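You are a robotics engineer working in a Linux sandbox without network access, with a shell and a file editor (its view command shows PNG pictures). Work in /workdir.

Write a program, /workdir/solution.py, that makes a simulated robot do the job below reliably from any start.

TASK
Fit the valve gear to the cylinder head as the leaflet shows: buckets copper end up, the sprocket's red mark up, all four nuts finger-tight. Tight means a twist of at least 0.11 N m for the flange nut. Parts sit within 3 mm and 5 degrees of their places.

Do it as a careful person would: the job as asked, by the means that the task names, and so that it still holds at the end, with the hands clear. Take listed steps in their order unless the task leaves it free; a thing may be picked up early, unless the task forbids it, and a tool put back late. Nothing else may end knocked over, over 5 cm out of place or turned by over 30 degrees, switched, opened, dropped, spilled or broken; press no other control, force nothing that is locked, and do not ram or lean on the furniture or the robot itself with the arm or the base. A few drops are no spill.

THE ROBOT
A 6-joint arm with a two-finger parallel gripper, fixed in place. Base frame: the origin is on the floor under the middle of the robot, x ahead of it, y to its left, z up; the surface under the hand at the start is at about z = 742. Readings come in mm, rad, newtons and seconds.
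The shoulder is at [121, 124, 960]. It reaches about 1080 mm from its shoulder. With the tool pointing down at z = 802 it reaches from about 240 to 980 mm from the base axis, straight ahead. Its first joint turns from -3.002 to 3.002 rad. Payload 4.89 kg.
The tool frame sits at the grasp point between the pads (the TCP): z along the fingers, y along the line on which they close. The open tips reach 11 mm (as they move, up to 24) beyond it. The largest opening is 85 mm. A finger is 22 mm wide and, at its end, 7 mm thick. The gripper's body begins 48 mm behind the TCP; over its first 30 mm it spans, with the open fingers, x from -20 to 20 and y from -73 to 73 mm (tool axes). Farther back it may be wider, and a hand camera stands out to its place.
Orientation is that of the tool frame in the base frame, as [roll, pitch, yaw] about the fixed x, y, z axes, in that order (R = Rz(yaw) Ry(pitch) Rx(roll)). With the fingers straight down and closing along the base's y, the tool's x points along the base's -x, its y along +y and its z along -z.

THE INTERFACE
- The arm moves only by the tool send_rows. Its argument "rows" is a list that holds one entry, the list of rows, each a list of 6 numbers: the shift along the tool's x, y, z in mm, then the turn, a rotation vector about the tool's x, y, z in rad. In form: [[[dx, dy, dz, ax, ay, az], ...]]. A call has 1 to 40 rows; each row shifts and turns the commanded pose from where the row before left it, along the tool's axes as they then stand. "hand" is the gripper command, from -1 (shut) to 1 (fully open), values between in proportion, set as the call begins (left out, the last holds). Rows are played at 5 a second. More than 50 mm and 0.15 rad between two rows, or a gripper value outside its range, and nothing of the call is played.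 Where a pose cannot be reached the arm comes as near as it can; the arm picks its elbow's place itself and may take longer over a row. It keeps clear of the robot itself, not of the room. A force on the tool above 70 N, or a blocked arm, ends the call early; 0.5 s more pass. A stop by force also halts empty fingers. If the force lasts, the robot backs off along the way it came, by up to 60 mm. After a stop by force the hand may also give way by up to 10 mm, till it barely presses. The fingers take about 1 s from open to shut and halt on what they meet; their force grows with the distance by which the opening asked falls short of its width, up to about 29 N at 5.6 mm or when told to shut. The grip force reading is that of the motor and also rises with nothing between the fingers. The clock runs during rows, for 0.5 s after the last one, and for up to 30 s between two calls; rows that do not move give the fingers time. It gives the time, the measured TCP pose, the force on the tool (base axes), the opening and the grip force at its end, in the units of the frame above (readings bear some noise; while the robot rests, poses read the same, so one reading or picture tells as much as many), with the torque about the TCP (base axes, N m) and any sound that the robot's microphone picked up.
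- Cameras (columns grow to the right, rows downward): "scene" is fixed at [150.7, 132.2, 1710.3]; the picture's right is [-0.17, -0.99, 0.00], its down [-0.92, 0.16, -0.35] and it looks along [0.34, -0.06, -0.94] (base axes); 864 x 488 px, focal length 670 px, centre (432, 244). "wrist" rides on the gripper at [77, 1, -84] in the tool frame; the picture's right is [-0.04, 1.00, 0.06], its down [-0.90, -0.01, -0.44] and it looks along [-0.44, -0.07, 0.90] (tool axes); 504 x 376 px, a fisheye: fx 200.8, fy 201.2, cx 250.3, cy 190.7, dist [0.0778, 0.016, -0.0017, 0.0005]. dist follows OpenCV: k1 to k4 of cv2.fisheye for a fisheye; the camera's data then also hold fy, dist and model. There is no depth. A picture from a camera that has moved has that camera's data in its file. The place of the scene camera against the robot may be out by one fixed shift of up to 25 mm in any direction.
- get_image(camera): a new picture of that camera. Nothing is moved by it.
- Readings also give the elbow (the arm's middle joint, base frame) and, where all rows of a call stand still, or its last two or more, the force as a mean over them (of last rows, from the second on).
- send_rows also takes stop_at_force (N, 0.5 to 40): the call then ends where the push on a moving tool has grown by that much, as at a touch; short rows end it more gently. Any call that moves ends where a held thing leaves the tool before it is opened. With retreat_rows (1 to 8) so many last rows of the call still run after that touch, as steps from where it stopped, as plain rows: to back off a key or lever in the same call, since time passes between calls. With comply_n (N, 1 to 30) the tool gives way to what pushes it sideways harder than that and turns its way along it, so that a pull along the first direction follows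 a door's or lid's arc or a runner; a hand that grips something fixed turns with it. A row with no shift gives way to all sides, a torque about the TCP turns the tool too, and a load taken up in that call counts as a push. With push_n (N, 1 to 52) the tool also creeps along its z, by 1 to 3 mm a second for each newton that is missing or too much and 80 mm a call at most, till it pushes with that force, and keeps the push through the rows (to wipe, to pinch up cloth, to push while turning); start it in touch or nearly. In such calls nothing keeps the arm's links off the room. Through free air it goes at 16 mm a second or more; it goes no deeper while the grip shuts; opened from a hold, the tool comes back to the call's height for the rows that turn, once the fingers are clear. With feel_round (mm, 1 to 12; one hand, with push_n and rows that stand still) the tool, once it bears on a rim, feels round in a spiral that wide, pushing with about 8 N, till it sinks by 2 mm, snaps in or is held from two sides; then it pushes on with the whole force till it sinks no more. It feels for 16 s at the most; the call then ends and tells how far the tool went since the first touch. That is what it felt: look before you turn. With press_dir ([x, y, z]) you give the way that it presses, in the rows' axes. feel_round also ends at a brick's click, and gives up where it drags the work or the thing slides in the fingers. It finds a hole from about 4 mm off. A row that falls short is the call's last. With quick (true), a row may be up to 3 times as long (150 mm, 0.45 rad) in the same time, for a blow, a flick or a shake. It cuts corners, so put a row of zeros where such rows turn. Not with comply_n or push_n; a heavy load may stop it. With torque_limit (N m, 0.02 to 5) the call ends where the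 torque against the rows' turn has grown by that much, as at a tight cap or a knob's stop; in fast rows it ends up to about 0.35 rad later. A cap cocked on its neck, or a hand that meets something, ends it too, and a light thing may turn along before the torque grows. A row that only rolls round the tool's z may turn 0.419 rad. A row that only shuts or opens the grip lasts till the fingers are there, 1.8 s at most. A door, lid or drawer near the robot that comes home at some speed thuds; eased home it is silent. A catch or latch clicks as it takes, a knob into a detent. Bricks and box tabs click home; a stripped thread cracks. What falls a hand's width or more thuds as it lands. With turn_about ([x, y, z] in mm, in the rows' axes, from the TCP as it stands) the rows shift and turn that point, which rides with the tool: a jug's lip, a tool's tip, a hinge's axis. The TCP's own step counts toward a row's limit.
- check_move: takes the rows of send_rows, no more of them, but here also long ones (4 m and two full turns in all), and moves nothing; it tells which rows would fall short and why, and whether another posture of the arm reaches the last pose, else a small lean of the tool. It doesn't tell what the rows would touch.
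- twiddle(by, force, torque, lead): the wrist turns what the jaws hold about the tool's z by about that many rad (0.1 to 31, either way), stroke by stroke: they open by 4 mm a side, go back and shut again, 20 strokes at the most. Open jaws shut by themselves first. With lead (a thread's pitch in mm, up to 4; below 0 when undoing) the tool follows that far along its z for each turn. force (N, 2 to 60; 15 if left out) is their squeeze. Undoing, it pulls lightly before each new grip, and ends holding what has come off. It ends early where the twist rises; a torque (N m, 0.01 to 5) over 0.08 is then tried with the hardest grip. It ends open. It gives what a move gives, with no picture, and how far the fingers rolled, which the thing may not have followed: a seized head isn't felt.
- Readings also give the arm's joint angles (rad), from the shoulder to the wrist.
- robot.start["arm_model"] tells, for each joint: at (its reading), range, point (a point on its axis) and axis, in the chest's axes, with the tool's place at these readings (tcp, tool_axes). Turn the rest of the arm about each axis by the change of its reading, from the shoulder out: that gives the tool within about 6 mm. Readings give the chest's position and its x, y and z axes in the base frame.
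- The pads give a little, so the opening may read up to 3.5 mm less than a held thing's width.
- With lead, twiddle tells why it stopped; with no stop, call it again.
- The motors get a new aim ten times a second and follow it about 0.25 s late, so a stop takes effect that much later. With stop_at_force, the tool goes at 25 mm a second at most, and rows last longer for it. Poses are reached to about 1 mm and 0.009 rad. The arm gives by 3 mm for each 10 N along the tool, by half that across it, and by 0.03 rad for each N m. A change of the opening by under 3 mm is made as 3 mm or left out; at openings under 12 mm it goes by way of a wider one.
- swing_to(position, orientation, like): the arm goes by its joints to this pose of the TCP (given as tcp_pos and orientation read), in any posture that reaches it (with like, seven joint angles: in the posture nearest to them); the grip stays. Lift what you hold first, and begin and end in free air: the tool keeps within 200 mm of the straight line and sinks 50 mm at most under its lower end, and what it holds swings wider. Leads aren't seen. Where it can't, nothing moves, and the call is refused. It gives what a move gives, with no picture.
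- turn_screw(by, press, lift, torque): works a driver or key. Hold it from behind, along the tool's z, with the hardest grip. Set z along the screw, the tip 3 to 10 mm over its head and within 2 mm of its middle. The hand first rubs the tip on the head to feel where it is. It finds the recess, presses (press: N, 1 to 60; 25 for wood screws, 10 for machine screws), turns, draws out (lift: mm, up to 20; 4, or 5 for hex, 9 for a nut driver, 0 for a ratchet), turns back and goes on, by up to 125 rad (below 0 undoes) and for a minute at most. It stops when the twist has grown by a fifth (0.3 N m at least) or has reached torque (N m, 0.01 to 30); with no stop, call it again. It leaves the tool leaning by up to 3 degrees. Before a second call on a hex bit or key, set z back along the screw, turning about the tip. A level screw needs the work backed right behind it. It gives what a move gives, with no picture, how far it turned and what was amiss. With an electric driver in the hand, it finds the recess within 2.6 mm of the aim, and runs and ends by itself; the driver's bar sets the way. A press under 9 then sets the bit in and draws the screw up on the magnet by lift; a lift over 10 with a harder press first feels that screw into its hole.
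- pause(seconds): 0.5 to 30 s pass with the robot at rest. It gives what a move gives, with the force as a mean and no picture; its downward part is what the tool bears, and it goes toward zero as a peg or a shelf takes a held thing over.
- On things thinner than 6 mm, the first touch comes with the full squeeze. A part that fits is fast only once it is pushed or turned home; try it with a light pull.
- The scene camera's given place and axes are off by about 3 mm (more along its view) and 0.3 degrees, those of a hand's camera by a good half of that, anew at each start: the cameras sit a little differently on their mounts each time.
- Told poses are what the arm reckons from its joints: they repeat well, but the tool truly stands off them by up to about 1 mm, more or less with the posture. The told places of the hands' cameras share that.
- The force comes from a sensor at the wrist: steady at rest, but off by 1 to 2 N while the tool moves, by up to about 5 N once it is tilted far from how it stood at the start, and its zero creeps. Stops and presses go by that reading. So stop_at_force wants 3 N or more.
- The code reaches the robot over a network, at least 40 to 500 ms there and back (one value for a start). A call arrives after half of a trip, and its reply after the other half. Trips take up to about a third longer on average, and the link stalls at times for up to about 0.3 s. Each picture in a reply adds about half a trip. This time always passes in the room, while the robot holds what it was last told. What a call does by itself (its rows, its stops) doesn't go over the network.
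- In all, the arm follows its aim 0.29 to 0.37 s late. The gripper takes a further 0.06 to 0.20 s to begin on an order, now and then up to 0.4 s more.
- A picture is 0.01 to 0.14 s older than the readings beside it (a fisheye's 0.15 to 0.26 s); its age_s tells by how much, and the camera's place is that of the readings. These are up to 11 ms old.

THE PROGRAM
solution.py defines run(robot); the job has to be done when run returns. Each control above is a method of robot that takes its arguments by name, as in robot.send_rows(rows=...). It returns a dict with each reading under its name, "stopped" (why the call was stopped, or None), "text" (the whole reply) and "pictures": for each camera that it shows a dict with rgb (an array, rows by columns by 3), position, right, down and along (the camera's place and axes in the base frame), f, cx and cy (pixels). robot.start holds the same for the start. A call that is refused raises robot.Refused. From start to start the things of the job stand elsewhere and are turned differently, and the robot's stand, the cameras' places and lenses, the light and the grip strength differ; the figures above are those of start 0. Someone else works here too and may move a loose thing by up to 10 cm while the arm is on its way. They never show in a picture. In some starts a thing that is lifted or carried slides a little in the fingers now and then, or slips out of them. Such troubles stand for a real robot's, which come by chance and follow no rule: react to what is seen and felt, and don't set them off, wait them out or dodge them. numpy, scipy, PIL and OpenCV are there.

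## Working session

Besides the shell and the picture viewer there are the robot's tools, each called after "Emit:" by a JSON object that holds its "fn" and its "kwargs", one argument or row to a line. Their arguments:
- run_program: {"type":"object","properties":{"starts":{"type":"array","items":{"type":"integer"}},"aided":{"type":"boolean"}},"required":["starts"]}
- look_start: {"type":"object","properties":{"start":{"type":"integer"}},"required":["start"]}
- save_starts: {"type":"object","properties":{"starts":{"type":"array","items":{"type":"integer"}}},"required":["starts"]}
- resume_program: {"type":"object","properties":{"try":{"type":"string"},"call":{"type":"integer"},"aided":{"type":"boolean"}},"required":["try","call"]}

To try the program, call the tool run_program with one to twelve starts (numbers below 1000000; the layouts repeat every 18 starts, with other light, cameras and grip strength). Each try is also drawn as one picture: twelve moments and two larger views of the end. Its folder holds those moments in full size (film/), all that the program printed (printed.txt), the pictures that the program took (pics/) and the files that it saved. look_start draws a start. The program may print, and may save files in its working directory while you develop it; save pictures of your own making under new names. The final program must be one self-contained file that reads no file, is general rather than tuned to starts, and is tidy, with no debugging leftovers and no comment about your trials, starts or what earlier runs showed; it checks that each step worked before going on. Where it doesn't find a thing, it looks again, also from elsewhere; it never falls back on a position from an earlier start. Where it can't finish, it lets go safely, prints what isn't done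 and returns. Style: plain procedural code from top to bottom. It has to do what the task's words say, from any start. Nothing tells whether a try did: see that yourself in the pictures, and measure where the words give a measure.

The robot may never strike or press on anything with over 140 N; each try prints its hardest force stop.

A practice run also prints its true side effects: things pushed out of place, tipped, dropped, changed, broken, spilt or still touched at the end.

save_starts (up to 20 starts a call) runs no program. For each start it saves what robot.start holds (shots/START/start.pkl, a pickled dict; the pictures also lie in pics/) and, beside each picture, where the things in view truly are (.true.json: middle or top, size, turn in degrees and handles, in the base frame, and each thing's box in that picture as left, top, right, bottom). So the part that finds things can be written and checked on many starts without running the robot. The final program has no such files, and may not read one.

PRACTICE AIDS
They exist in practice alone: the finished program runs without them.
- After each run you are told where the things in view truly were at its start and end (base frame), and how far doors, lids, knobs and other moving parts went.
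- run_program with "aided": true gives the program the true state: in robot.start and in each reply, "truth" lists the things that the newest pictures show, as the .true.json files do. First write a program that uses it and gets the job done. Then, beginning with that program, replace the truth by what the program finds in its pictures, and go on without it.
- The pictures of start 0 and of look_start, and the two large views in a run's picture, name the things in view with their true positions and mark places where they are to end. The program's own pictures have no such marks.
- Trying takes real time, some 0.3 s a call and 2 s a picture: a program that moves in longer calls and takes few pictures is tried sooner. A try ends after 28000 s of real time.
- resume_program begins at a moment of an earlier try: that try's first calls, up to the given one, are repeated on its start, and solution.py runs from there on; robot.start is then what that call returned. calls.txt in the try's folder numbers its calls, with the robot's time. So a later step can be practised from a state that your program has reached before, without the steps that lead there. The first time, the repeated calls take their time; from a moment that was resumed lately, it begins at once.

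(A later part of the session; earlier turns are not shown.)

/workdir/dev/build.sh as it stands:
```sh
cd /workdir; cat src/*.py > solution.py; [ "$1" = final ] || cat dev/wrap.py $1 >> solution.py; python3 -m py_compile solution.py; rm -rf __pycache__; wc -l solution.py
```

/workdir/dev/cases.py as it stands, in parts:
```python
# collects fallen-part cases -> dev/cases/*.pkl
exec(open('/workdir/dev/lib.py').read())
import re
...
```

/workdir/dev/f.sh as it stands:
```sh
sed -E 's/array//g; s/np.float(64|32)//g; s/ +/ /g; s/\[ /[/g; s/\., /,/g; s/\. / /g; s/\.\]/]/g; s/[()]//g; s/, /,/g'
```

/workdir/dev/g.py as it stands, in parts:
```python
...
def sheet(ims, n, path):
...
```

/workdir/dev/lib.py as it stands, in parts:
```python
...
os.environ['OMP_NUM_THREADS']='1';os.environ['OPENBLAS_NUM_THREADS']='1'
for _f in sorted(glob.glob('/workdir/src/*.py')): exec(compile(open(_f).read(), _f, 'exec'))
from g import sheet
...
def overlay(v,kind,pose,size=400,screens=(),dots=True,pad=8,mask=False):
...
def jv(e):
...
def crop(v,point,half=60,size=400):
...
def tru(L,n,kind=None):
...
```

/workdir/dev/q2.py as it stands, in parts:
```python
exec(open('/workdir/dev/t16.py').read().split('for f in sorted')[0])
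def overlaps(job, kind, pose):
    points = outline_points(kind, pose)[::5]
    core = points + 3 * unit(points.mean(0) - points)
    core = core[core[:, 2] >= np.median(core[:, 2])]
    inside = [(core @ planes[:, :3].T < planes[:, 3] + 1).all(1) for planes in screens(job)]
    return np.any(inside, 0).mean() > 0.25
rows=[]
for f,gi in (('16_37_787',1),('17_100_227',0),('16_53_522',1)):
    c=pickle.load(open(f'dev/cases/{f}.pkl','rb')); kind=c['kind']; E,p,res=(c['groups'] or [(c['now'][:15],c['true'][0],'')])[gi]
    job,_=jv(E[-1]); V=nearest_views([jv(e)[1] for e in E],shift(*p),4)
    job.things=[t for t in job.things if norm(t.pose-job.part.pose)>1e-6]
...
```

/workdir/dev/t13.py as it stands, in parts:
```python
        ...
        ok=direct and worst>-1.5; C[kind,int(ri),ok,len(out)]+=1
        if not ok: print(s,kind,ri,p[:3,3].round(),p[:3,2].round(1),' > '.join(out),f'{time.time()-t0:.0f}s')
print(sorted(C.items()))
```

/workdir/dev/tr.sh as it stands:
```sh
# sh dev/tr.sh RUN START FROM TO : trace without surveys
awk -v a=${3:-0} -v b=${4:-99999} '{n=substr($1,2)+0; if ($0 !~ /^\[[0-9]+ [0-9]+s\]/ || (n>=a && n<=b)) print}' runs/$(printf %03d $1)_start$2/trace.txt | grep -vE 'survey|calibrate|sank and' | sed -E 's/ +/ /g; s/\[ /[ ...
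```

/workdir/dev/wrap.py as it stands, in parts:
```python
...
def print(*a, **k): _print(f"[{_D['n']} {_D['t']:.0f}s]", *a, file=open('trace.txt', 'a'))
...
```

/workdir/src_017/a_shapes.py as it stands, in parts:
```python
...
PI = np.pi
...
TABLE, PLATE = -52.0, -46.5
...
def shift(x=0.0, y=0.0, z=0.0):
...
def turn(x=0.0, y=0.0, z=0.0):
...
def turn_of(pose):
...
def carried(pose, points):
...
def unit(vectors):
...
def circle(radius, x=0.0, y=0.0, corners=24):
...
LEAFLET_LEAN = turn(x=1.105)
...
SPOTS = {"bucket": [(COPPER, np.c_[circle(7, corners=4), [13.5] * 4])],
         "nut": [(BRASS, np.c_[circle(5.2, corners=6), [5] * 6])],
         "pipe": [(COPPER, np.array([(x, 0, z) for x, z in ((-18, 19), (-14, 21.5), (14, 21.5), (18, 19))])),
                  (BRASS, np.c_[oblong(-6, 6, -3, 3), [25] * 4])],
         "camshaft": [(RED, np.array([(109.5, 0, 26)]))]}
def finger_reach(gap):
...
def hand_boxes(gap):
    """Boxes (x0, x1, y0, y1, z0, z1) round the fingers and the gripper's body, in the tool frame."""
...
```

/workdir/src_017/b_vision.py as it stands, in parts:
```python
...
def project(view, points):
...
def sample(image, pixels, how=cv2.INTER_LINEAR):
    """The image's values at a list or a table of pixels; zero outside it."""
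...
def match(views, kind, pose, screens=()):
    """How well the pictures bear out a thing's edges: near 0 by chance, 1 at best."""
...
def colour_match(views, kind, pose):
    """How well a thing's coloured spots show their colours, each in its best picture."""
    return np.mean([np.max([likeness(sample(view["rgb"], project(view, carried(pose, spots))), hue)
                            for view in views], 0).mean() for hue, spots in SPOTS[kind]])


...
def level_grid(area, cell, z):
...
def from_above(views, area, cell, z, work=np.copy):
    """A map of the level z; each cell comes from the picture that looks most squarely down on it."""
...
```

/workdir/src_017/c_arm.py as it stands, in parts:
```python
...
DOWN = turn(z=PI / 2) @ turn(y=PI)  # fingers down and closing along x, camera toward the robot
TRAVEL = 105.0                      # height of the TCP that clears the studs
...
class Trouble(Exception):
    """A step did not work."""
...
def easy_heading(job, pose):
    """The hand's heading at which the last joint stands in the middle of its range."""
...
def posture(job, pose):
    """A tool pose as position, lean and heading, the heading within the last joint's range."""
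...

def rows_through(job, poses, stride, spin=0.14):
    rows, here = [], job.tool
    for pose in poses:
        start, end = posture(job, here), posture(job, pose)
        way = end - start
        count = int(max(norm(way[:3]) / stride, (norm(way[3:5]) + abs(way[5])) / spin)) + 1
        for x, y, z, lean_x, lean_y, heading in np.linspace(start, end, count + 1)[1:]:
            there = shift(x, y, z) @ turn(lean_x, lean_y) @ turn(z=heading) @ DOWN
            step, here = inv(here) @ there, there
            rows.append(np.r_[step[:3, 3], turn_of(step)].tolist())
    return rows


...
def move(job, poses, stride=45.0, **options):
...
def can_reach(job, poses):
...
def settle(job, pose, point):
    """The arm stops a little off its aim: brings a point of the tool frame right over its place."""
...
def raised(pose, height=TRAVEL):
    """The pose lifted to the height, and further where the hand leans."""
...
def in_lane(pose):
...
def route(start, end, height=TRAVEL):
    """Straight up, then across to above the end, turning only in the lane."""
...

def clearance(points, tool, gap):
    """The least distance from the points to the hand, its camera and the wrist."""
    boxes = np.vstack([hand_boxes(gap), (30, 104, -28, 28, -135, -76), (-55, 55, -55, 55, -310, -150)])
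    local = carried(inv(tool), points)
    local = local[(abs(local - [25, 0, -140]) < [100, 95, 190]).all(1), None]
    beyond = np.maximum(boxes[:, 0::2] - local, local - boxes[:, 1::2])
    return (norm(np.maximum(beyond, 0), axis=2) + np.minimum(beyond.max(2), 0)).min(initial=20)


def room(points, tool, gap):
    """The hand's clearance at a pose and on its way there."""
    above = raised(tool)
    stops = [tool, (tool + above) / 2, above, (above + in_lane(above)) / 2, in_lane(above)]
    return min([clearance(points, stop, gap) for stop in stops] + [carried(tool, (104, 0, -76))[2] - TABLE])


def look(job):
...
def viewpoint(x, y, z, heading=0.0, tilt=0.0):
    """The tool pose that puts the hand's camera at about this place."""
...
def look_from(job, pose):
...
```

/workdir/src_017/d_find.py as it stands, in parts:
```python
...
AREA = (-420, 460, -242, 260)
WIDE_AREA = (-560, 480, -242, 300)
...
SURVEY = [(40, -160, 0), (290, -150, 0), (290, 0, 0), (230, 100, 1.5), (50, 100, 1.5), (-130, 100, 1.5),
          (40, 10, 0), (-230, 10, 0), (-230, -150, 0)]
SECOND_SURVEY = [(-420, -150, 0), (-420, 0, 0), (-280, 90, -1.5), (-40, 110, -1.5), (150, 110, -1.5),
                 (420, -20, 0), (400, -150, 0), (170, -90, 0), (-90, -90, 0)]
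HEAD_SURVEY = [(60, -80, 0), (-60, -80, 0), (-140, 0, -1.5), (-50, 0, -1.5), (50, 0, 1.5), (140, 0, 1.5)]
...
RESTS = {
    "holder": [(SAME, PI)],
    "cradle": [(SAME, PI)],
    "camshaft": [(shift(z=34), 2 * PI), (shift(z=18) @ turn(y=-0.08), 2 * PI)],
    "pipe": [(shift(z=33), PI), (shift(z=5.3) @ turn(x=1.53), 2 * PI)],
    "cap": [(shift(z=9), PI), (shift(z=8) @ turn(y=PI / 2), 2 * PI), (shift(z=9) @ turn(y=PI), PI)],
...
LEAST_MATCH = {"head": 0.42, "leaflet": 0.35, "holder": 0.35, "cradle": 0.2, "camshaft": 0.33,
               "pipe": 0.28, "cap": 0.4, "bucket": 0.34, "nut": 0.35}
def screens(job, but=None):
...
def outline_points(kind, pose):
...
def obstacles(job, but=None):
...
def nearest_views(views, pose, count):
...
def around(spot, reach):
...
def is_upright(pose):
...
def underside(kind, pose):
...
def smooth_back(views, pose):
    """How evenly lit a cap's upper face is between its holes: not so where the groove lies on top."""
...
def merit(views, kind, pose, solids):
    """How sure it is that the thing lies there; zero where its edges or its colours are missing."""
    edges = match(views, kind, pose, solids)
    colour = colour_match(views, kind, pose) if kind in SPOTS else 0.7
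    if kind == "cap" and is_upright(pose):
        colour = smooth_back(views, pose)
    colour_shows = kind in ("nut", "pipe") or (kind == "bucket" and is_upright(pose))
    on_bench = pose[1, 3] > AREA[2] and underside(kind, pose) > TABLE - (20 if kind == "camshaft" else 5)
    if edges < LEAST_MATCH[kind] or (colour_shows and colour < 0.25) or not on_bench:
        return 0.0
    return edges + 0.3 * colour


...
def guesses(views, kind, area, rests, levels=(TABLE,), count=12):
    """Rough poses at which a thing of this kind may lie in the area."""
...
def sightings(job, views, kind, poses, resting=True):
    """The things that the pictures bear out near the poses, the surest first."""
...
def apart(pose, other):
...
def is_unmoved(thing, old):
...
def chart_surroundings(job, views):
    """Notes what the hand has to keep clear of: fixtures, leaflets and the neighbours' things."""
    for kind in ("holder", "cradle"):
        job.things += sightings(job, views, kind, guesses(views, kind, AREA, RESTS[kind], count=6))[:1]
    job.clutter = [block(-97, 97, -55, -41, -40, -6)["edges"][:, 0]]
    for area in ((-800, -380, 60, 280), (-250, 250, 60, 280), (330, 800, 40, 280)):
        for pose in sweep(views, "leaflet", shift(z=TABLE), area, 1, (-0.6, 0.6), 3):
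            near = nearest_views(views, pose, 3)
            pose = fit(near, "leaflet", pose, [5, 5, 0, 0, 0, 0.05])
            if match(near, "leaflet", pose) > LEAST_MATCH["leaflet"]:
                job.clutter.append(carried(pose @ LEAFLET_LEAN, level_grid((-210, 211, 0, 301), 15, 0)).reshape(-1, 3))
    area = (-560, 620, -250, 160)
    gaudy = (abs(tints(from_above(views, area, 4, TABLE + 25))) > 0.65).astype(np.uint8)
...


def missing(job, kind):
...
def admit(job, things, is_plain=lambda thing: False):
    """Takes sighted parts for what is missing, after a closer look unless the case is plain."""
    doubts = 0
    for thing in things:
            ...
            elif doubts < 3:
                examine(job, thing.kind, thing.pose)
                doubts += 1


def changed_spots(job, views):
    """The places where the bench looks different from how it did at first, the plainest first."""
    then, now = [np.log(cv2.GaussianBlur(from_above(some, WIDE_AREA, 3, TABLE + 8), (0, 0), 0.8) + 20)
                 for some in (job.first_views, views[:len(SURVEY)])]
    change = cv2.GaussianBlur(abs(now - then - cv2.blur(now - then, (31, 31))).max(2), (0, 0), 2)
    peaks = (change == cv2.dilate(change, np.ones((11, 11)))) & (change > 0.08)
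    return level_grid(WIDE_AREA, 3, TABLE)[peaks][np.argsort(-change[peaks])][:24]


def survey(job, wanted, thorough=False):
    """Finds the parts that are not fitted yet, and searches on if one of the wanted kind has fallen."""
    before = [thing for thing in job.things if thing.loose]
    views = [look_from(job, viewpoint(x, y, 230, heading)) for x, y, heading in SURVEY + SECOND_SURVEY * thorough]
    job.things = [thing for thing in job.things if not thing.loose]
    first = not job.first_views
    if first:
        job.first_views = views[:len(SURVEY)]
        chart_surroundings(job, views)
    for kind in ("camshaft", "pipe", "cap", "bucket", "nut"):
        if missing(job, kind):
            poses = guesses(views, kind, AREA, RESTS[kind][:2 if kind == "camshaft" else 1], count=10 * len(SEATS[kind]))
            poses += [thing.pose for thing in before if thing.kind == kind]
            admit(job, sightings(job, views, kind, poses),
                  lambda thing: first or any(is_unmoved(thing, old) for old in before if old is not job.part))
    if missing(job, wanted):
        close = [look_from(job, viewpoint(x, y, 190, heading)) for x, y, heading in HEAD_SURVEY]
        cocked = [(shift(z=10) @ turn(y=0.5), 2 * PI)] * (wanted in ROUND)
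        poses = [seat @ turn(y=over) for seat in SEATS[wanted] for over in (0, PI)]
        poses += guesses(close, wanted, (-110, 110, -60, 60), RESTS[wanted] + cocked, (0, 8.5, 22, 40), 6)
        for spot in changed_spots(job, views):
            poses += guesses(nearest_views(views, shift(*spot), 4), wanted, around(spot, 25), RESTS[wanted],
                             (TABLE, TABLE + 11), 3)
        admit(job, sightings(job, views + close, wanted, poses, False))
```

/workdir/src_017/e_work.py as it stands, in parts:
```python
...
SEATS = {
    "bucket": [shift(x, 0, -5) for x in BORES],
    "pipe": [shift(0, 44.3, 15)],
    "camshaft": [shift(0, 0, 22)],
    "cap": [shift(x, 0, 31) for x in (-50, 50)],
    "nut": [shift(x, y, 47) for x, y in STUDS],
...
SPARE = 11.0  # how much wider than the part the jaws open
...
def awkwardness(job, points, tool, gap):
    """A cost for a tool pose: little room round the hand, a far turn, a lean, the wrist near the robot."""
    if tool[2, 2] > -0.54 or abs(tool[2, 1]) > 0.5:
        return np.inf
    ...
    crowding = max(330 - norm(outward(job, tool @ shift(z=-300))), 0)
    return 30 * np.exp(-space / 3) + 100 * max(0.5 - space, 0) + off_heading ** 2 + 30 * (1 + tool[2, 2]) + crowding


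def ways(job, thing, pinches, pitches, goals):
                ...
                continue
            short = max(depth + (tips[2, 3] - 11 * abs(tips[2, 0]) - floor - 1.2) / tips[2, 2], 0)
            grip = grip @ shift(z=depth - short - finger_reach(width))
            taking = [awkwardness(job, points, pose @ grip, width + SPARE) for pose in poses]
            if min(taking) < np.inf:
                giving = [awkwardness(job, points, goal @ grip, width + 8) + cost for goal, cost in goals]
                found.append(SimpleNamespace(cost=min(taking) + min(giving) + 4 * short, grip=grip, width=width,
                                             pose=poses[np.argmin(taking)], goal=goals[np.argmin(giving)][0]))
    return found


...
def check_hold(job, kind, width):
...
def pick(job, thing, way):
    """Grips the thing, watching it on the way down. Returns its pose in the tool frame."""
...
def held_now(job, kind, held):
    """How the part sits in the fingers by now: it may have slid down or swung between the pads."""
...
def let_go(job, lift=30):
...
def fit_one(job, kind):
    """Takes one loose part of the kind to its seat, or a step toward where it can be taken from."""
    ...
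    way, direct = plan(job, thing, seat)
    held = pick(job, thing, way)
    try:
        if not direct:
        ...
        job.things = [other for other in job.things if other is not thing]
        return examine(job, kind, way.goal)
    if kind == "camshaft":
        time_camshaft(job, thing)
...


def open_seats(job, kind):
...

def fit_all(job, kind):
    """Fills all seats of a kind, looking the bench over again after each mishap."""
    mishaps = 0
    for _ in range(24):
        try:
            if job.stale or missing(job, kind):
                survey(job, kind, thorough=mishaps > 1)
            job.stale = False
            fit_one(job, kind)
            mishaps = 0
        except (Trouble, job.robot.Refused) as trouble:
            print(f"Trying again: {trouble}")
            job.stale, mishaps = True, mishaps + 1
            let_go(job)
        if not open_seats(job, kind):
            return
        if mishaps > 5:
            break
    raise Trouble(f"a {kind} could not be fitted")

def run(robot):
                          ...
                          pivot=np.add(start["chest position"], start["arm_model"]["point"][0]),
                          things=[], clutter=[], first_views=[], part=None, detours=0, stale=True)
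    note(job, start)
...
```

View /workdir/v/a.png

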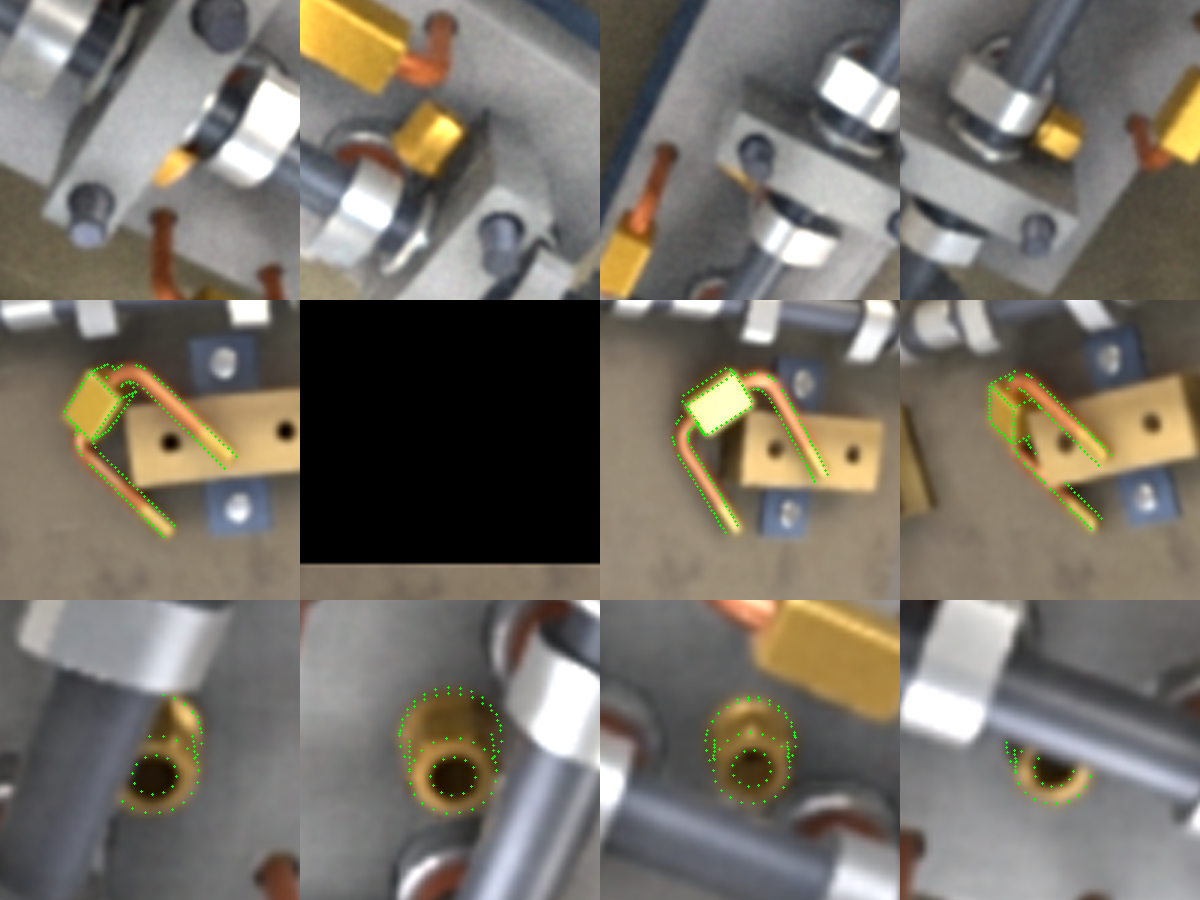

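```bash
cd /workdir && cat > dev/ed.py <<'E'
def sub(f,a,b):
    p='/workdir/src/'+f+'.py'; s=open(p).read(); assert s.count(a)==1,(s.count(a),a); open(p,'w').write(s.replace(a,b))
def func(f,name,new):
    import re
    p='/workdir/src/'+f+'.py'; s=open(p).read(); m=re.search(r'^def '+name+r'\(.*?(?=^\S)|^def '+name+r'\(.*\Z',s[:],re.S|re.M)
    i=s.index('\ndef '+name+'(')+1; m=re.search(r'^\S',s[i+1:][s[i+1:].index('\n'):],re.M); j=i+1+s[i+1:].index('\n')+m.start() if m else len(s)
    open(p,'w').write(s[:i]+(new.strip('\n')+'\n\n\n' if new else '')+s[j:])
E
cat > dev/q.py <<'E'
from ed import *
func('c_arm','rows_through','''
def steps_through(job, poses, stride, spin=0.14):
    """The poses, with as many between them as keep each step within the stride and the spin."""
    steps = poses[:1]
    for pose in poses[1:]:
        start, end = posture(job, steps[-1]), posture(job, pose)
        way = end - start
        count = int(max(norm(way[:3]) / stride, (norm(way[3:5]) + abs(way[5])) / spin)) + 1
        steps += [shift(x, y, z) @ turn(lean_x, lean_y) @ turn(z=heading) @ DOWN
                  for x, y, z, lean_x, lean_y, heading in np.linspace(start, end, count + 1)[1:]]
    return steps


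def rows_through(job, poses, stride, spin=0.14):
    steps = steps_through(job, [job.tool, *poses], stride, spin)
    return [np.r_[step[:3, 3], turn_of(step)].tolist() for step in inv(steps[:-1]) @ steps[1:]]
''')
func('c_arm','clearance','''
def clearance(points, tool, gap, *loads):
    """The least distance from the points to the hand, its camera, the wrist and the boxes of loads."""
    boxes = np.vstack([hand_boxes(gap), (30, 104, -28, 28, -135, -76), (-55, 55, -55, 55, -310, -150), *loads])
    lows, highs = boxes[:, 0::2], boxes[:, 1::2]
    local = carried(inv(tool), points)
    local = local[((local > lows.min(0) - 20) & (local < highs.max(0) + 20)).all(1), None]
    beyond = np.maximum(lows - local, local - highs)
    return (norm(np.maximum(beyond, 0), axis=2) + np.minimum(beyond.max(2), 0)).min(initial=20)
''')
func('c_arm','room','''
def room(points, tool, gap):
    """The hand's clearance at a pose and on its way there."""
    above = raised(tool)
    stops = [tool + share * (above - tool) for share in (0, 0.15, 0.4, 1)] + [(above + in_lane(above)) / 2, in_lane(above)]
    return min([clearance(points, stop, gap) for stop in stops] + [carried(tool, (104, 0, -76))[2] - TABLE])
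''')
func('d_find','overlaps','''
def overlaps(job, kind, pose):
    """Whether a thing at this pose would reach well into one that is already known."""
    points = outline_points(kind, pose)[::5]
    core = points + 3 * unit(points.mean(0) - points)
    core = core[core[:, 2] >= np.median(core[:, 2])]
    inside = [(core @ planes[:, :3].T < planes[:, 3] + 1).all(1) for planes in screens(job)]
    twins = [thing for thing in job.things if thing.kind == kind and apart(thing.pose, pose) < 14]
    return np.any(inside, 0).mean() > 0.25 or bool(twins)
''')
func('d_find','examine','''
def close_views(job, kind, pose):
    """Pictures of a place from four sides, taken as low as the hand has room."""
    points, views = np.vstack([obstacles(job), outline_points(kind, pose)]), []
    x, y, z = pose[:3, 3]
    for heading in easy_heading(job, pose) + np.array([2.3, 0.8, -0.8, -2.3, 0]):
        tools = [shift(x, min(y, 140), z + height) @ turn(z=heading) @ DOWN for height in (55, 100, 150, 250)]
        tools = [tool for tool in tools if room(points, tool, 85) > 9]
        if tools and len(views) < 4 and can_reach(job, route(job.tool, tools[0]) + tools[:1]):
            move(job, route(job.tool, tools[0]) + tools[:1], hand=1)
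            views.append(look(job))
    return views


def tumbled(job, views, kind, area, count):
    """Rough poses of a part that may lie anyhow in the area, also aslant or on top of something."""
    slants = [turn(*tilt) @ rest for rest, _ in RESTS[kind] for tilt in circle(0.15 if kind == "camshaft" else 0.4, corners=6)]
    rests = RESTS[kind] + [(shift(z=-underside(kind, pose)) @ pose, 2 * PI) for pose in slants]
    levels = [TABLE, TABLE + 11] + [0, 8.5, 22, 40] * bool((np.array(area) * [1, -1, 1, -1] < [97, 97, 53, 53]).all())
    poses = [pose for view in views for pose in guesses([view], kind, area, rests, levels, count)]
    solids = screens(job)
    return sorted((pose for pose in poses if not overlaps(job, kind, pose)),
                  key=lambda pose: -match(views, kind, pose, solids) - 0.3 * colour_match(views, kind, pose))[:60]


def examine(job, kind, pose):
    """Looks closely for a part near the pose. Returns a list with the part, if it is there."""
    views = close_views(job, kind, pose)
    if not views:
        return []
    area = around(pose[:2, 3], 110 if kind == "camshaft" else 30)
    things = sightings(job, views, kind, [pose] + tumbled(job, views, kind, area, 1), False)[:1]
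    # Much the same outline shows when the part lies on another of its sides.
    poses = [thing.pose @ turn(y=over) for thing in things for over in np.arange(4) * PI / 2]
    return [thing for thing in sightings(job, views, kind, poses, False)[:1] if thing.score > LEAST_MATCH[kind] + 0.2]
''')
sub('b_vision','''    """How well a thing's coloured spots show their colours, each in its best picture."""
''','''    """How well a thing's coloured spots show their colours, each in its best picture."""
    if kind not in SPOTS:
        return 0.7
''')
sub('d_find','''    colour = colour_match(views, kind, pose) if kind in SPOTS else 0.7
    if kind == "cap" and is_upright(pose):
        colour = smooth_back(views, pose)
''','''    colour = smooth_back(views, pose) if kind == "cap" and is_upright(pose) else colour_match(views, kind, pose)
''')
sub('d_find','''                job.clutter.append(carried(pose @ LEAFLET_LEAN, level_grid((-210, 211, 0, 301), 15, 0)).reshape(-1, 3))
''','''                sheet = carried(LEAFLET_LEAN, level_grid((-210, 211, 0, 301), 15, 0))
                props = [sheet[:, [0, -1]] * [1, 1 - share, 1] + [0, 200 * share, 0] for share in (0.25, 0.5, 0.75, 1)]
                job.clutter.append(carried(pose, np.hstack([sheet, *props]).reshape(-1, 3)))
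''')
sub('d_find','''                examine(job, thing.kind, thing.pose)
''','''                job.things += examine(job, thing.kind, thing.pose)
''')
func('d_find','changed_spots','''
def changed_spots(job, views):
    """The places where something lies that was not there at first and is not known, the plainest first."""
    masks = [view["clear"].copy() for view in views[:len(SURVEY)]]
    known = np.vstack([outline_points(thing.kind, thing.pose) for thing in job.things if thing.kind in SEATS] or [[0, 0, 0]])
    for view, mask in zip(views, masks):
        for pixel in project(view, known).astype(int).tolist():
            cv2.circle(mask, pixel, 3, 0, -1)
    then, now = [np.log(cv2.GaussianBlur(from_above([dict(view, clear=mask) for view, mask in zip(some, masks)],
                                                    WIDE_AREA, 3, TABLE + 8), (0, 0), 0.8) + 20)
                 for some in (job.first_views, views)]
    ground = cv2.medianBlur((40 * now).astype(np.uint8), 21) / np.float32(40)
    change = np.minimum(abs(now - then - cv2.blur(now - then, (31, 31))).max(2), abs(now - ground).max(2))
    change = cv2.GaussianBlur(change, (0, 0), 2)
    peaks = (change == cv2.dilate(change, np.ones((15, 15)))) & (change > 0.08)
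    return level_grid(WIDE_AREA, 3, TABLE + 15)[peaks][np.argsort(-change[peaks])]


def hunt(job, views, kind):
    """Searches for a fallen part: where the bench has changed, then in the head's corners."""
    poses, found = [shift(*spot) for spot in changed_spots(job, views)[:3 + 2 * job.mishaps]], []
    if job.mishaps > 1:
        close = [look_from(job, viewpoint(x, y, 190, heading)) for x, y, heading in HEAD_SURVEY]
        rough = [seat @ turn(y=over) for seat in SEATS[kind] for over in (0, PI)]
        rough += tumbled(job, close, kind, (-130, 130, -70, 70), 1)
        poses = [thing.pose for thing in sightings(job, close, kind, rough, False)[:3]] + poses
    for pose in poses:
        found = sorted(found + examine(job, kind, pose), key=lambda thing: -thing.score)[:1]
        if found and found[0].score > LEAST_MATCH[kind] + 0.33:
            break
    job.things += found
''')
func('d_find','survey','''
def survey(job, wanted):
    """Finds the parts that are not fitted yet, and searches on if one of the wanted kind has fallen."""
    before = [thing for thing in job.things if thing.loose]
    views = [look_from(job, viewpoint(x, y, 230, heading)) for x, y, heading in SURVEY + SECOND_SURVEY * (job.mishaps > 1)]
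    job.things = [thing for thing in job.things if not thing.loose]
    first = not job.first_views
    if first:
        job.first_views = views[:len(SURVEY)]
        chart_surroundings(job, views)
    for kind in ("camshaft", "pipe", "cap", "bucket", "nut"):
        if missing(job, kind):
            poses = guesses(views, kind, AREA, RESTS[kind][:2 if kind == "camshaft" else 1], count=10 * len(SEATS[kind]))
            poses += [thing.pose for thing in before if thing.kind == kind]
            admit(job, sightings(job, views, kind, poses),
                  lambda thing: first or any(is_unmoved(thing, old) for old in before if old is not job.part))
    admit(job, [thing for thing in before if thing.kind == wanted and thing is not job.part])
    if missing(job, wanted):
        hunt(job, views, wanted)
''')
sub('e_work','''            grip = grip @ shift(z=depth - short - finger_reach(width))
            taking = [awkwardness(job, points, pose @ grip, width + SPARE) for pose in poses]
            if min(taking) < np.inf:
                giving = [awkwardness(job, points, goal @ grip, width + 8) + cost for goal, cost in goals]
                found.append(SimpleNamespace(cost=min(taking) + min(giving) + 4 * short, grip=grip, width=width,
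                                             pose=poses[np.argmin(taking)], goal=goals[np.argmin(giving)][0]))
''','''            takes = [(pose, grip @ shift(side, 0, depth - short - finger_reach(width))) for pose in poses for side in sides]
            taking = [awkwardness(job, points, pose @ grip, width + SPARE) for pose, grip in takes]
            taking += 2 * abs(np.tile(sides, len(poses)))
            if min(taking) < np.inf:
                pose, grip = takes[np.argmin(taking)]
                giving = [awkwardness(job, points, goal @ grip, width + 8) + cost for goal, cost in goals]
                found.append(SimpleNamespace(cost=min(taking) + min(giving) + 4 * short, grip=grip, width=width,
                                             pose=pose, goal=goals[np.argmin(giving)][0]))
''')
sub('e_work','''            short = max(depth''','''            sides = (0, -7, 7) if len(pitches) > 1 and tips[2, 2] < -0.985 else (0,)
            short = max(depth''')
sub('e_work','''    return 30 * np.exp(-space / 3) + 100 * max(0.5 - space, 0) + off_heading ** 2 + 30 * (1 + tool[2, 2]) + crowding
''','''    failures = sum(apart(tool, bad) < 10 and norm(turn_of(inv(bad) @ tool)) < 0.3 for bad in job.bad_grips)
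    return (30 * np.exp(-space / 3) + 100 * max(0.5 - space, 0) + off_heading ** 2 + 30 * (1 + tool[2, 2])
            + crowding + 50 * failures)
''')
sub('e_work','''little room round the hand, a far turn, a lean, the wrist near the robot."""''','''little room, a far turn, a lean, the wrist near the robot, a failure there."""''')
func('e_work','bring','''
def low_route(job, kind, held, end):
    """A route for a held part that climbs no higher than it has to, to clear what stands in its way."""
    points, corners = obstacles(job, job.part), outline_points(kind, held)
    load = np.c_[corners.min(0), corners.max(0)].ravel()
    stops = steps_through(job, route(job.tool, end, TRAVEL + 35 * (kind == "pipe")), 25)
    sinks = np.zeros(len(stops))
    for i, stop in enumerate(stops):
        for sink in np.linspace(0, underside(kind, stop @ held) - TABLE - 35, 14):
            if clearance(points, shift(z=-sink) @ stop, job.gap, load) < 14:
                break
            sinks[i] = sink
    sinks = np.maximum(np.minimum.accumulate(sinks), np.minimum.accumulate(sinks[::-1])[::-1])
    return [shift(z=14) @ job.tool] + [shift(z=-sinks[max(i - 1, 0):i + 2].min()) @ stop for i, stop in enumerate(stops)]


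def bring(job, kind, way, held, height):
    """Carries the part to this height over the way's goal. Returns how it is held there."""
    over = shift(z=height + 14) @ way.goal @ inv(held)
    if norm((job.tool - over)[:2, 3]) < 8 and norm(turn_of(inv(job.tool) @ over)) < 0.1:
        move(job, [shift(z=(over - job.tool)[2, 3]) @ job.tool, over], 10)
    else:
        move(job, low_route(job, kind, held, over) + [over], 25)
    check_hold(job, kind, way.width)
    held = held_now(job, kind, held)
    tool = way.goal @ inv(held)
    move(job, [shift(z=height) @ tool], 4, stop_at_force=10)
    settle(job, tool, carried(inv(tool), [*way.goal[:2, 3], underside(kind, way.goal)]))
    return held
''')
sub('e_work','''    held = pick(job, thing, way)
    try:''','''    job.bad_grips.append(way.pose @ way.grip)
    held = pick(job, thing, way)
    job.bad_grips.pop()
    try:''')
sub('e_work','''        return examine(job, kind, way.goal)
''','''        job.things += examine(job, kind, way.goal)
        return
''')
func('e_work','fit_all','''
def fit_all(job, kind):
    """Fills all seats of a kind, looking the bench over again after each mishap."""
    for _ in range(30):
        try:
            if job.mishaps or missing(job, kind):
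                survey(job, kind)
            fit_one(job, kind)
            job.mishaps = 0
        except (Trouble, job.robot.Refused) as trouble:
            print(f"Trying again: {trouble}")
            job.mishaps += 1
            let_go(job)
        if not open_seats(job, kind):
            return
        if job.mishaps > 5:
            break
    raise Trouble(f"a {kind} could not be fitted")
''')
sub('e_work','part=None, detours=0, stale=True)','part=None, bad_grips=[], detours=0, mishaps=0)')
E
python3 dev/q.py && sh dev/build.sh && cat > dev/t16.py <<'E'
exec(open('/workdir/dev/lib.py').read())
import warnings; warnings.simplefilter('ignore')
for f in sorted(glob.glob('dev/cases/'+(sys.argv[2] if len(sys.argv)>2 else '*')+'.pkl'))[int(sys.argv[1])::2]:
    c=pickle.load(open(f,'rb')); kind=c['kind']; G=c['groups'] or [(c['now'][:15],c['true'][0],'')]; t=c['true']
    job,_=jv(c['now'][0]); job.things=[x for x in job.things if norm(x.pose-job.part.pose)>1e-6]
    job.first_views=[jv(e)[1] for e in c['first']]; S=changed_spots(job,[jv(e)[1] for e in c['now'][:9]])
    rank=t and [(i,round(norm(p[:2]-t[0][:2]))) for i,p in enumerate(S) if norm(p[:2]-t[0][:2])<35][:1]
    for E,p,res in G:
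        if p[2]<-100: continue
        job,_=jv(E[-1]); V=nearest_views([jv(e)[1] for e in E],shift(*p),4); close_views=lambda *a:V
        job.things=[t for t in job.things if norm(t.pose-job.part.pose)>1e-6]; ist=t and norm(t[0]-p)<30
        t0=time.time(); R=examine(job,kind,shift(*(S[rank[0][0]] if ist and rank else p)))
        if ist or R: print(c['run'],c['s'],c['n'],kind,'TRUE' if ist else 'false',(t[0].round(),t[1],rank) if ist else p.round(),'old',res[-4:],[(r.pose[:3,3].round(),round(np.degrees(np.arccos(r.pose[2,2]))),round(r.score,2)) for r in R[:2]],f'{time.time()-t0:.0f}s')
E
(python3 dev/t16.py 0 > /tmp/a0 & python3 dev/t16.py 1 > /tmp/a1; wait); sort -k5,5 -k4,4 /tmp/a0 /tmp/a1 | sh dev/f.sh
```

```text
1362 solution.py
15 43 50 bucket TRUE [-171,22,-39],90,[0,7] old 0.80 [[-170,22,-38],89,0.79] 7s
15 48 158 bucket TRUE [161,-90,-38],90,[4,1] old 0.84 [[160,-89,-39],89,0.83] 7s
15 48 274 bucket TRUE [393,-96,-34],90,[0,8] old 0.72 [[393,-96,-34],89,0.74] 7s
15 48 400 bucket TRUE [122,-176,-38],90,[0,2] old 0.81 [[122,-176,-39],91,0.81] 7s
15 48 83 bucket TRUE [-166,-19,-38],180,[5,12] old 0.73 [[-167,-19,-39],179,0.74] 7s
16 36 51 bucket TRUE [-108,-115,-38],180,[1,18] old 0.79 [[-109,-115,-39],180,0.79] 6s
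16 37 48 bucket TRUE [-305,-32,-38],180,[7,15] old 0.70 [[-305,-33,-38],179,0.7] 7s
16 42 51 bucket TRUE [-361,254,-39],90,[10,26] old 0.55 [] 4s
16 44 48 bucket TRUE [71,-125,-38],90,[0,6] old 0.73 [[71,-125,-39],93,0.74] 7s
16 49 48 bucket TRUE [-57,74,-39],90,[0,2] old 0.63 [[-57,74,-40],89,0.62] 15s
16 53 52 bucket TRUE [-282,-118,-37],0,[1,6] old 0.96 [[-282,-119,-38],1,0.96] 7s
17 105 83 bucket TRUE [-182,21,-39],-1,[0,1] old 0.85 [[-182,21,-39],89,0.86] 8s
17 107 123 bucket TRUE [-138,-80,-40],-1,[1,4] old 0.84 [[-138,-79,-39],90,0.84] 7s
16 36 470 cap TRUE [128,-101,-44],90,[0,18] old 0.88 [[128,-102,-44],90,0.88] 11s
16 53 367 cap TRUE [120,-93,-43],90,[0,20] old 0.95 [[120,-94,-43],90,0.95] 11s
17 104 207 cap TRUE [179,-152,-44],-1,[0,16] old 0.87 [[179,-152,-44],90,0.87] 11s
17 107 292 cap TRUE [198,-17,-43],-1,[3,10] old 1.05 [[198,-17,-43],0,1.05] 12s
16 37 787 nut TRUE [33,20,8],98,[0,5] old hing [] 8s
16 53 522 nut TRUE [1,13,8],0,[0,7] old 0.87 [[2,13,7],1,0.88] 9s
17 104 390 nut TRUE [235,-146,-45],-1,[0,3] old 0.97 [[235,-146,-45],1,0.98] 5s
17 107 427 nut TRUE [175,101,-44],-1,[2,2] old 0.80 [[175,101,-44],96,0.8] 5s
16 36 262 pipe TRUE [-339,35,-46],86,[0,22] old 1.06 [[-340,35,-47],86,1.06] 9s
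16 37 308 pipe TRUE [-136,-105,-46],86,[4,20] old 1.03 [[-137,-105,-47],86,1.03] 9s
16 53 186 pipe TRUE [60,108,-46],86,[1,21] old 1.00 [[61,107,-46],86,1.0] 9s
17 100 168 pipe TRUE [-197,-99,-46],-1,[1,22] old 1.00 [[-197,-99,-46],87,0.99] 9s
17 100 227 pipe TRUE [-174,-145,-40],-1,[1,23] old [] 8s
15 48 680 cap false [143 63 -43] old 1.03 [[143,63,-42],179,0.97] 11s
16 37 716 nut false [-26 57 -45] old hing [[-11,52,16],73,0.62] 9s
16 37 308 pipe false [-169 -129 -19] old hing [[-137,-105,-47],85,1.05] 8s
```

```bash
cd /workdir && sh dev/tr.sh 15 48 680 760 | grep -E 'examine|plan' | head -4; cat > dev/q2.py <<'E'
exec(open('/workdir/dev/lib.py').read())
import warnings; warnings.simplefilter('ignore')
_fa=from_above; A=[]
def from_above(*a):
    r=_fa(*a); A.append(r); return r
ims=[]
for f in ('16_37_48','15_48_83'):
    c=pickle.load(open(f'dev/cases/{f}.pkl','rb')); job,_=jv(c['now'][0]); job.things=[x for x in job.things if norm(x.pose-job.part.pose)>1e-6]
    job.first_views=[jv(e)[1] for e in c['first']]; S=changed_spots(job,[jv(e)[1] for e in c['now'][:9]]); print(S[:8,:2].tolist())
    im=cv2.resize(np.clip(A[-1][:,:,::-1],0,255).astype(np.uint8),None,fx=3,fy=3)
    for i,p in enumerate(S[:8]): cv2.circle(im,(int(p[0]-WIDE_AREA[0]),int(p[1]-WIDE_AREA[2])),15,(0,255,0),1)
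    ims.append(im[::-1])
cv2.imwrite('v/a.png',ims[0])
E
python3 dev/q2.py
```

```text
[730] examine cap [143.1 62.8 -43.4] [0 0.1 14.2] -> [143.5 62.9 -42.6] [0.1 -0.7 14.4] 1.03
[743] examine nut [100.5 78.6 -45] [-0.1 0 0] -> [100.3 78.5 -44.7] [0.1 -0.3 -0] 0.95
[744] plan cap direct True cost 33 w 16 take [143.2 62.7 -19.6 0 0 0.3] give [-50 0 59 0 0 0] room 1.9
[[-95.0, -164.0], [1.0, -161.0], [40.0, -161.0], [-29.0, -167.0], [-185.0, -149.0], [262.0, 79.0], [-239.0, 55.0], [-314.0, -44.0]]
[[-272.0, -149.0], [-323.0, 97.0], [-179.0, -143.0], [-26.0, -89.0], [-224.0, -146.0], [-161.0, -29.0], [-245.0, 67.0], [-143.0, 43.0]]
```

View /workdir/v/a.png

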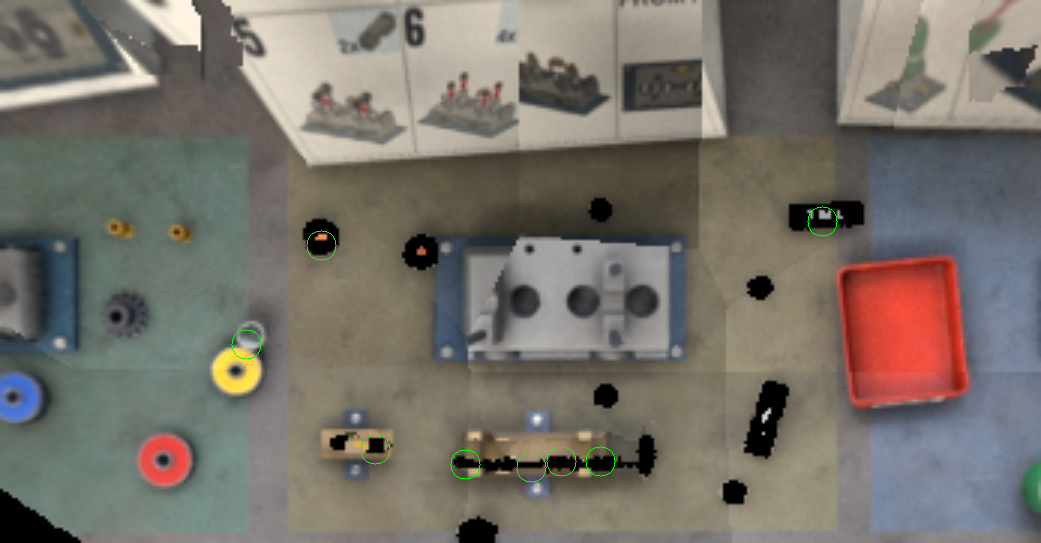

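```bash
cd /workdir && cat > dev/q.py <<'E'
from ed import *
func('d_find','changed_spots','''
def without_parts(job, view):
    """The view with a picture that is 0 on the known parts and 1 elsewhere."""
    mask = np.ones(view["clear"].shape, np.float32)
    for thing in job.things:
        if thing.kind in SEATS:
            for pixel in project(view, outline_points(thing.kind, thing.pose)).astype(int).tolist():
                cv2.circle(mask, pixel, 3, 0, -1)
    return dict(view, rgb=mask)


def changed_spots(job, views):
    """The places where something lies that was not there at first and is not known, the plainest first."""
    then, now, unknown = [cv2.GaussianBlur(from_above(some[:len(SURVEY)], WIDE_AREA, 3, TABLE + 8), (0, 0), 0.8)
                          for some in (job.first_views, views, [without_parts(job, view) for view in views])]
    then, now = np.log(then + 20), np.log(now + 20)
    ground = cv2.medianBlur((40 * now).astype(np.uint8), 21) / np.float32(40)
    change = np.minimum(abs(now - then - cv2.blur(now - then, (31, 31))).max(2), abs(now - ground).max(2))
    change = cv2.GaussianBlur(change * unknown, (0, 0), 2)
    peaks = (change == cv2.dilate(change, np.ones((15, 15)))) & (change > 0.08)
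    return level_grid(WIDE_AREA, 3, TABLE + 15)[peaks][np.argsort(-change[peaks])]
''')
E
python3 dev/q.py; cat > dev/q2.py <<'E'
exec(open('/workdir/dev/lib.py').read())
import warnings; warnings.simplefilter('ignore')
_m=merit
def merit(views,kind,pose,solids):
    r=_m(views,kind,pose,solids); M.append((round(match(views,kind,pose,solids),2),round(r,2),pose[:3,3].round(),round(pose[2,2],2),round(colour_match(views,kind,pose),2),overlaps(job,kind,pose),kind=='cap' and np.array([np.ptp(np.log(sample(view["rgb"], project(view, carried(pose, level_grid((-3, 4, -15, 16), 3, 9)))).sum((1, 2)) + 1)) for view in views]))); return r
for f,gi,off in (('15_48_680',0,0),('17_100_227',0,[16,-17,0]),('16_37_787',1,0)):
    c=pickle.load(open(f'dev/cases/{f}.pkl','rb')); kind=c['kind']; E,p,res=(c['groups'] or [(c['now'][:15],c['true'][0],'')])[gi]
    job,_=jv(E[-1]); V=nearest_views([jv(e)[1] for e in E],shift(*p),4); close_views=lambda *a:V
    job.things=[t for t in job.things if norm(t.pose-job.part.pose)>1e-6]; M=[]
    examine(job,kind,shift(*(p+off))); print(f,len(M))
    for m in (M[-4:] if kind=='cap' else sorted(M,key=lambda m:-m[0])[:5]): print('  ',m)
E
python3 dev/q2.py | sh dev/f.sh
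```

```text
15_48_680 65
 0.76,0.97,[143,63,-42],-1.0,0.7,False,[0.37,0.32,0.94,0.85],dtype=float32
 0.47,0.68,[144,63,-42],-0.02,0.7,False,[0.59,0.07,0.15,0.23],dtype=float32
 0.72,0.72,[143,63,-43],1.0,0.7,False,[0.43,0.56,0.61,0.49],dtype=float32
 0.5,0.71,[144,63,-43],-0.17,0.7,False,[0.24,0.74,0.62,0.37],dtype=float32
17_100_227 64
 0.64,0.91,[-174,-145,-41],-0.04,0.9,False,False
 0.64,0.91,[-174,-145,-41],-0.04,0.9,False,False
 0.64,0.91,[-174,-145,-40],-0.04,0.9,False,False
 0.64,0.91,[-174,-145,-40],-0.04,0.9,False,False
 0.64,0.91,[-175,-145,-41],-0.04,0.9,False,False
16_37_787 65
 0.47,0.0,[20,-5,9],-0.98,0.0,np.True_,False
 0.37,0.67,[32,20,10],-0.23,0.99,False,False
 0.34,0.0,[35,22,5],-0.45,0.98,False,False
 0.34,0.0,[36,19,9],-0.62,0.73,False,False
 0.34,0.0,[38,20,12],-0.34,1.0,False,False
```

```bash
cd /workdir && cat > dev/q2.py <<'E'
exec(open('/workdir/dev/lib.py').read())
import warnings; warnings.simplefilter('ignore')
rows=[]
for f,gi,off in (('15_48_680',0,0),('17_107_427',0,0)):
    c=pickle.load(open(f'dev/cases/{f}.pkl','rb')); kind=c['kind']; E,p,res=c['groups'][gi]
    job,_=jv(E[-1]); V=[jv(e)[1] for e in E]; close_views=lambda *a:V
    job.things=[t for t in job.things if norm(t.pose-job.part.pose)>1e-6]
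    R=examine(job,kind,shift(*p))
    rows.append(np.hstack([overlay(v,kind,R[0].pose,280,screens(job),dots=kind=='nut') for v in V]))
L=load(17,107); ims=[]
for n in list(range(498,512))+list(range(525,540)):
    if 'pics' in L[n]:
        j,v=jv(L[n])
        if j.gap<16: ims.append(crop(v,carried(j.tool,[0,0,22]),22,280))
rows.append(np.hstack(ims[:4]))
cv2.imwrite('v/a.png',np.vstack(rows))
print(tru(load(15,48),730,'cap'))
E
python3 dev/q2.py | sh dev/f.sh
```

```text
[]
```

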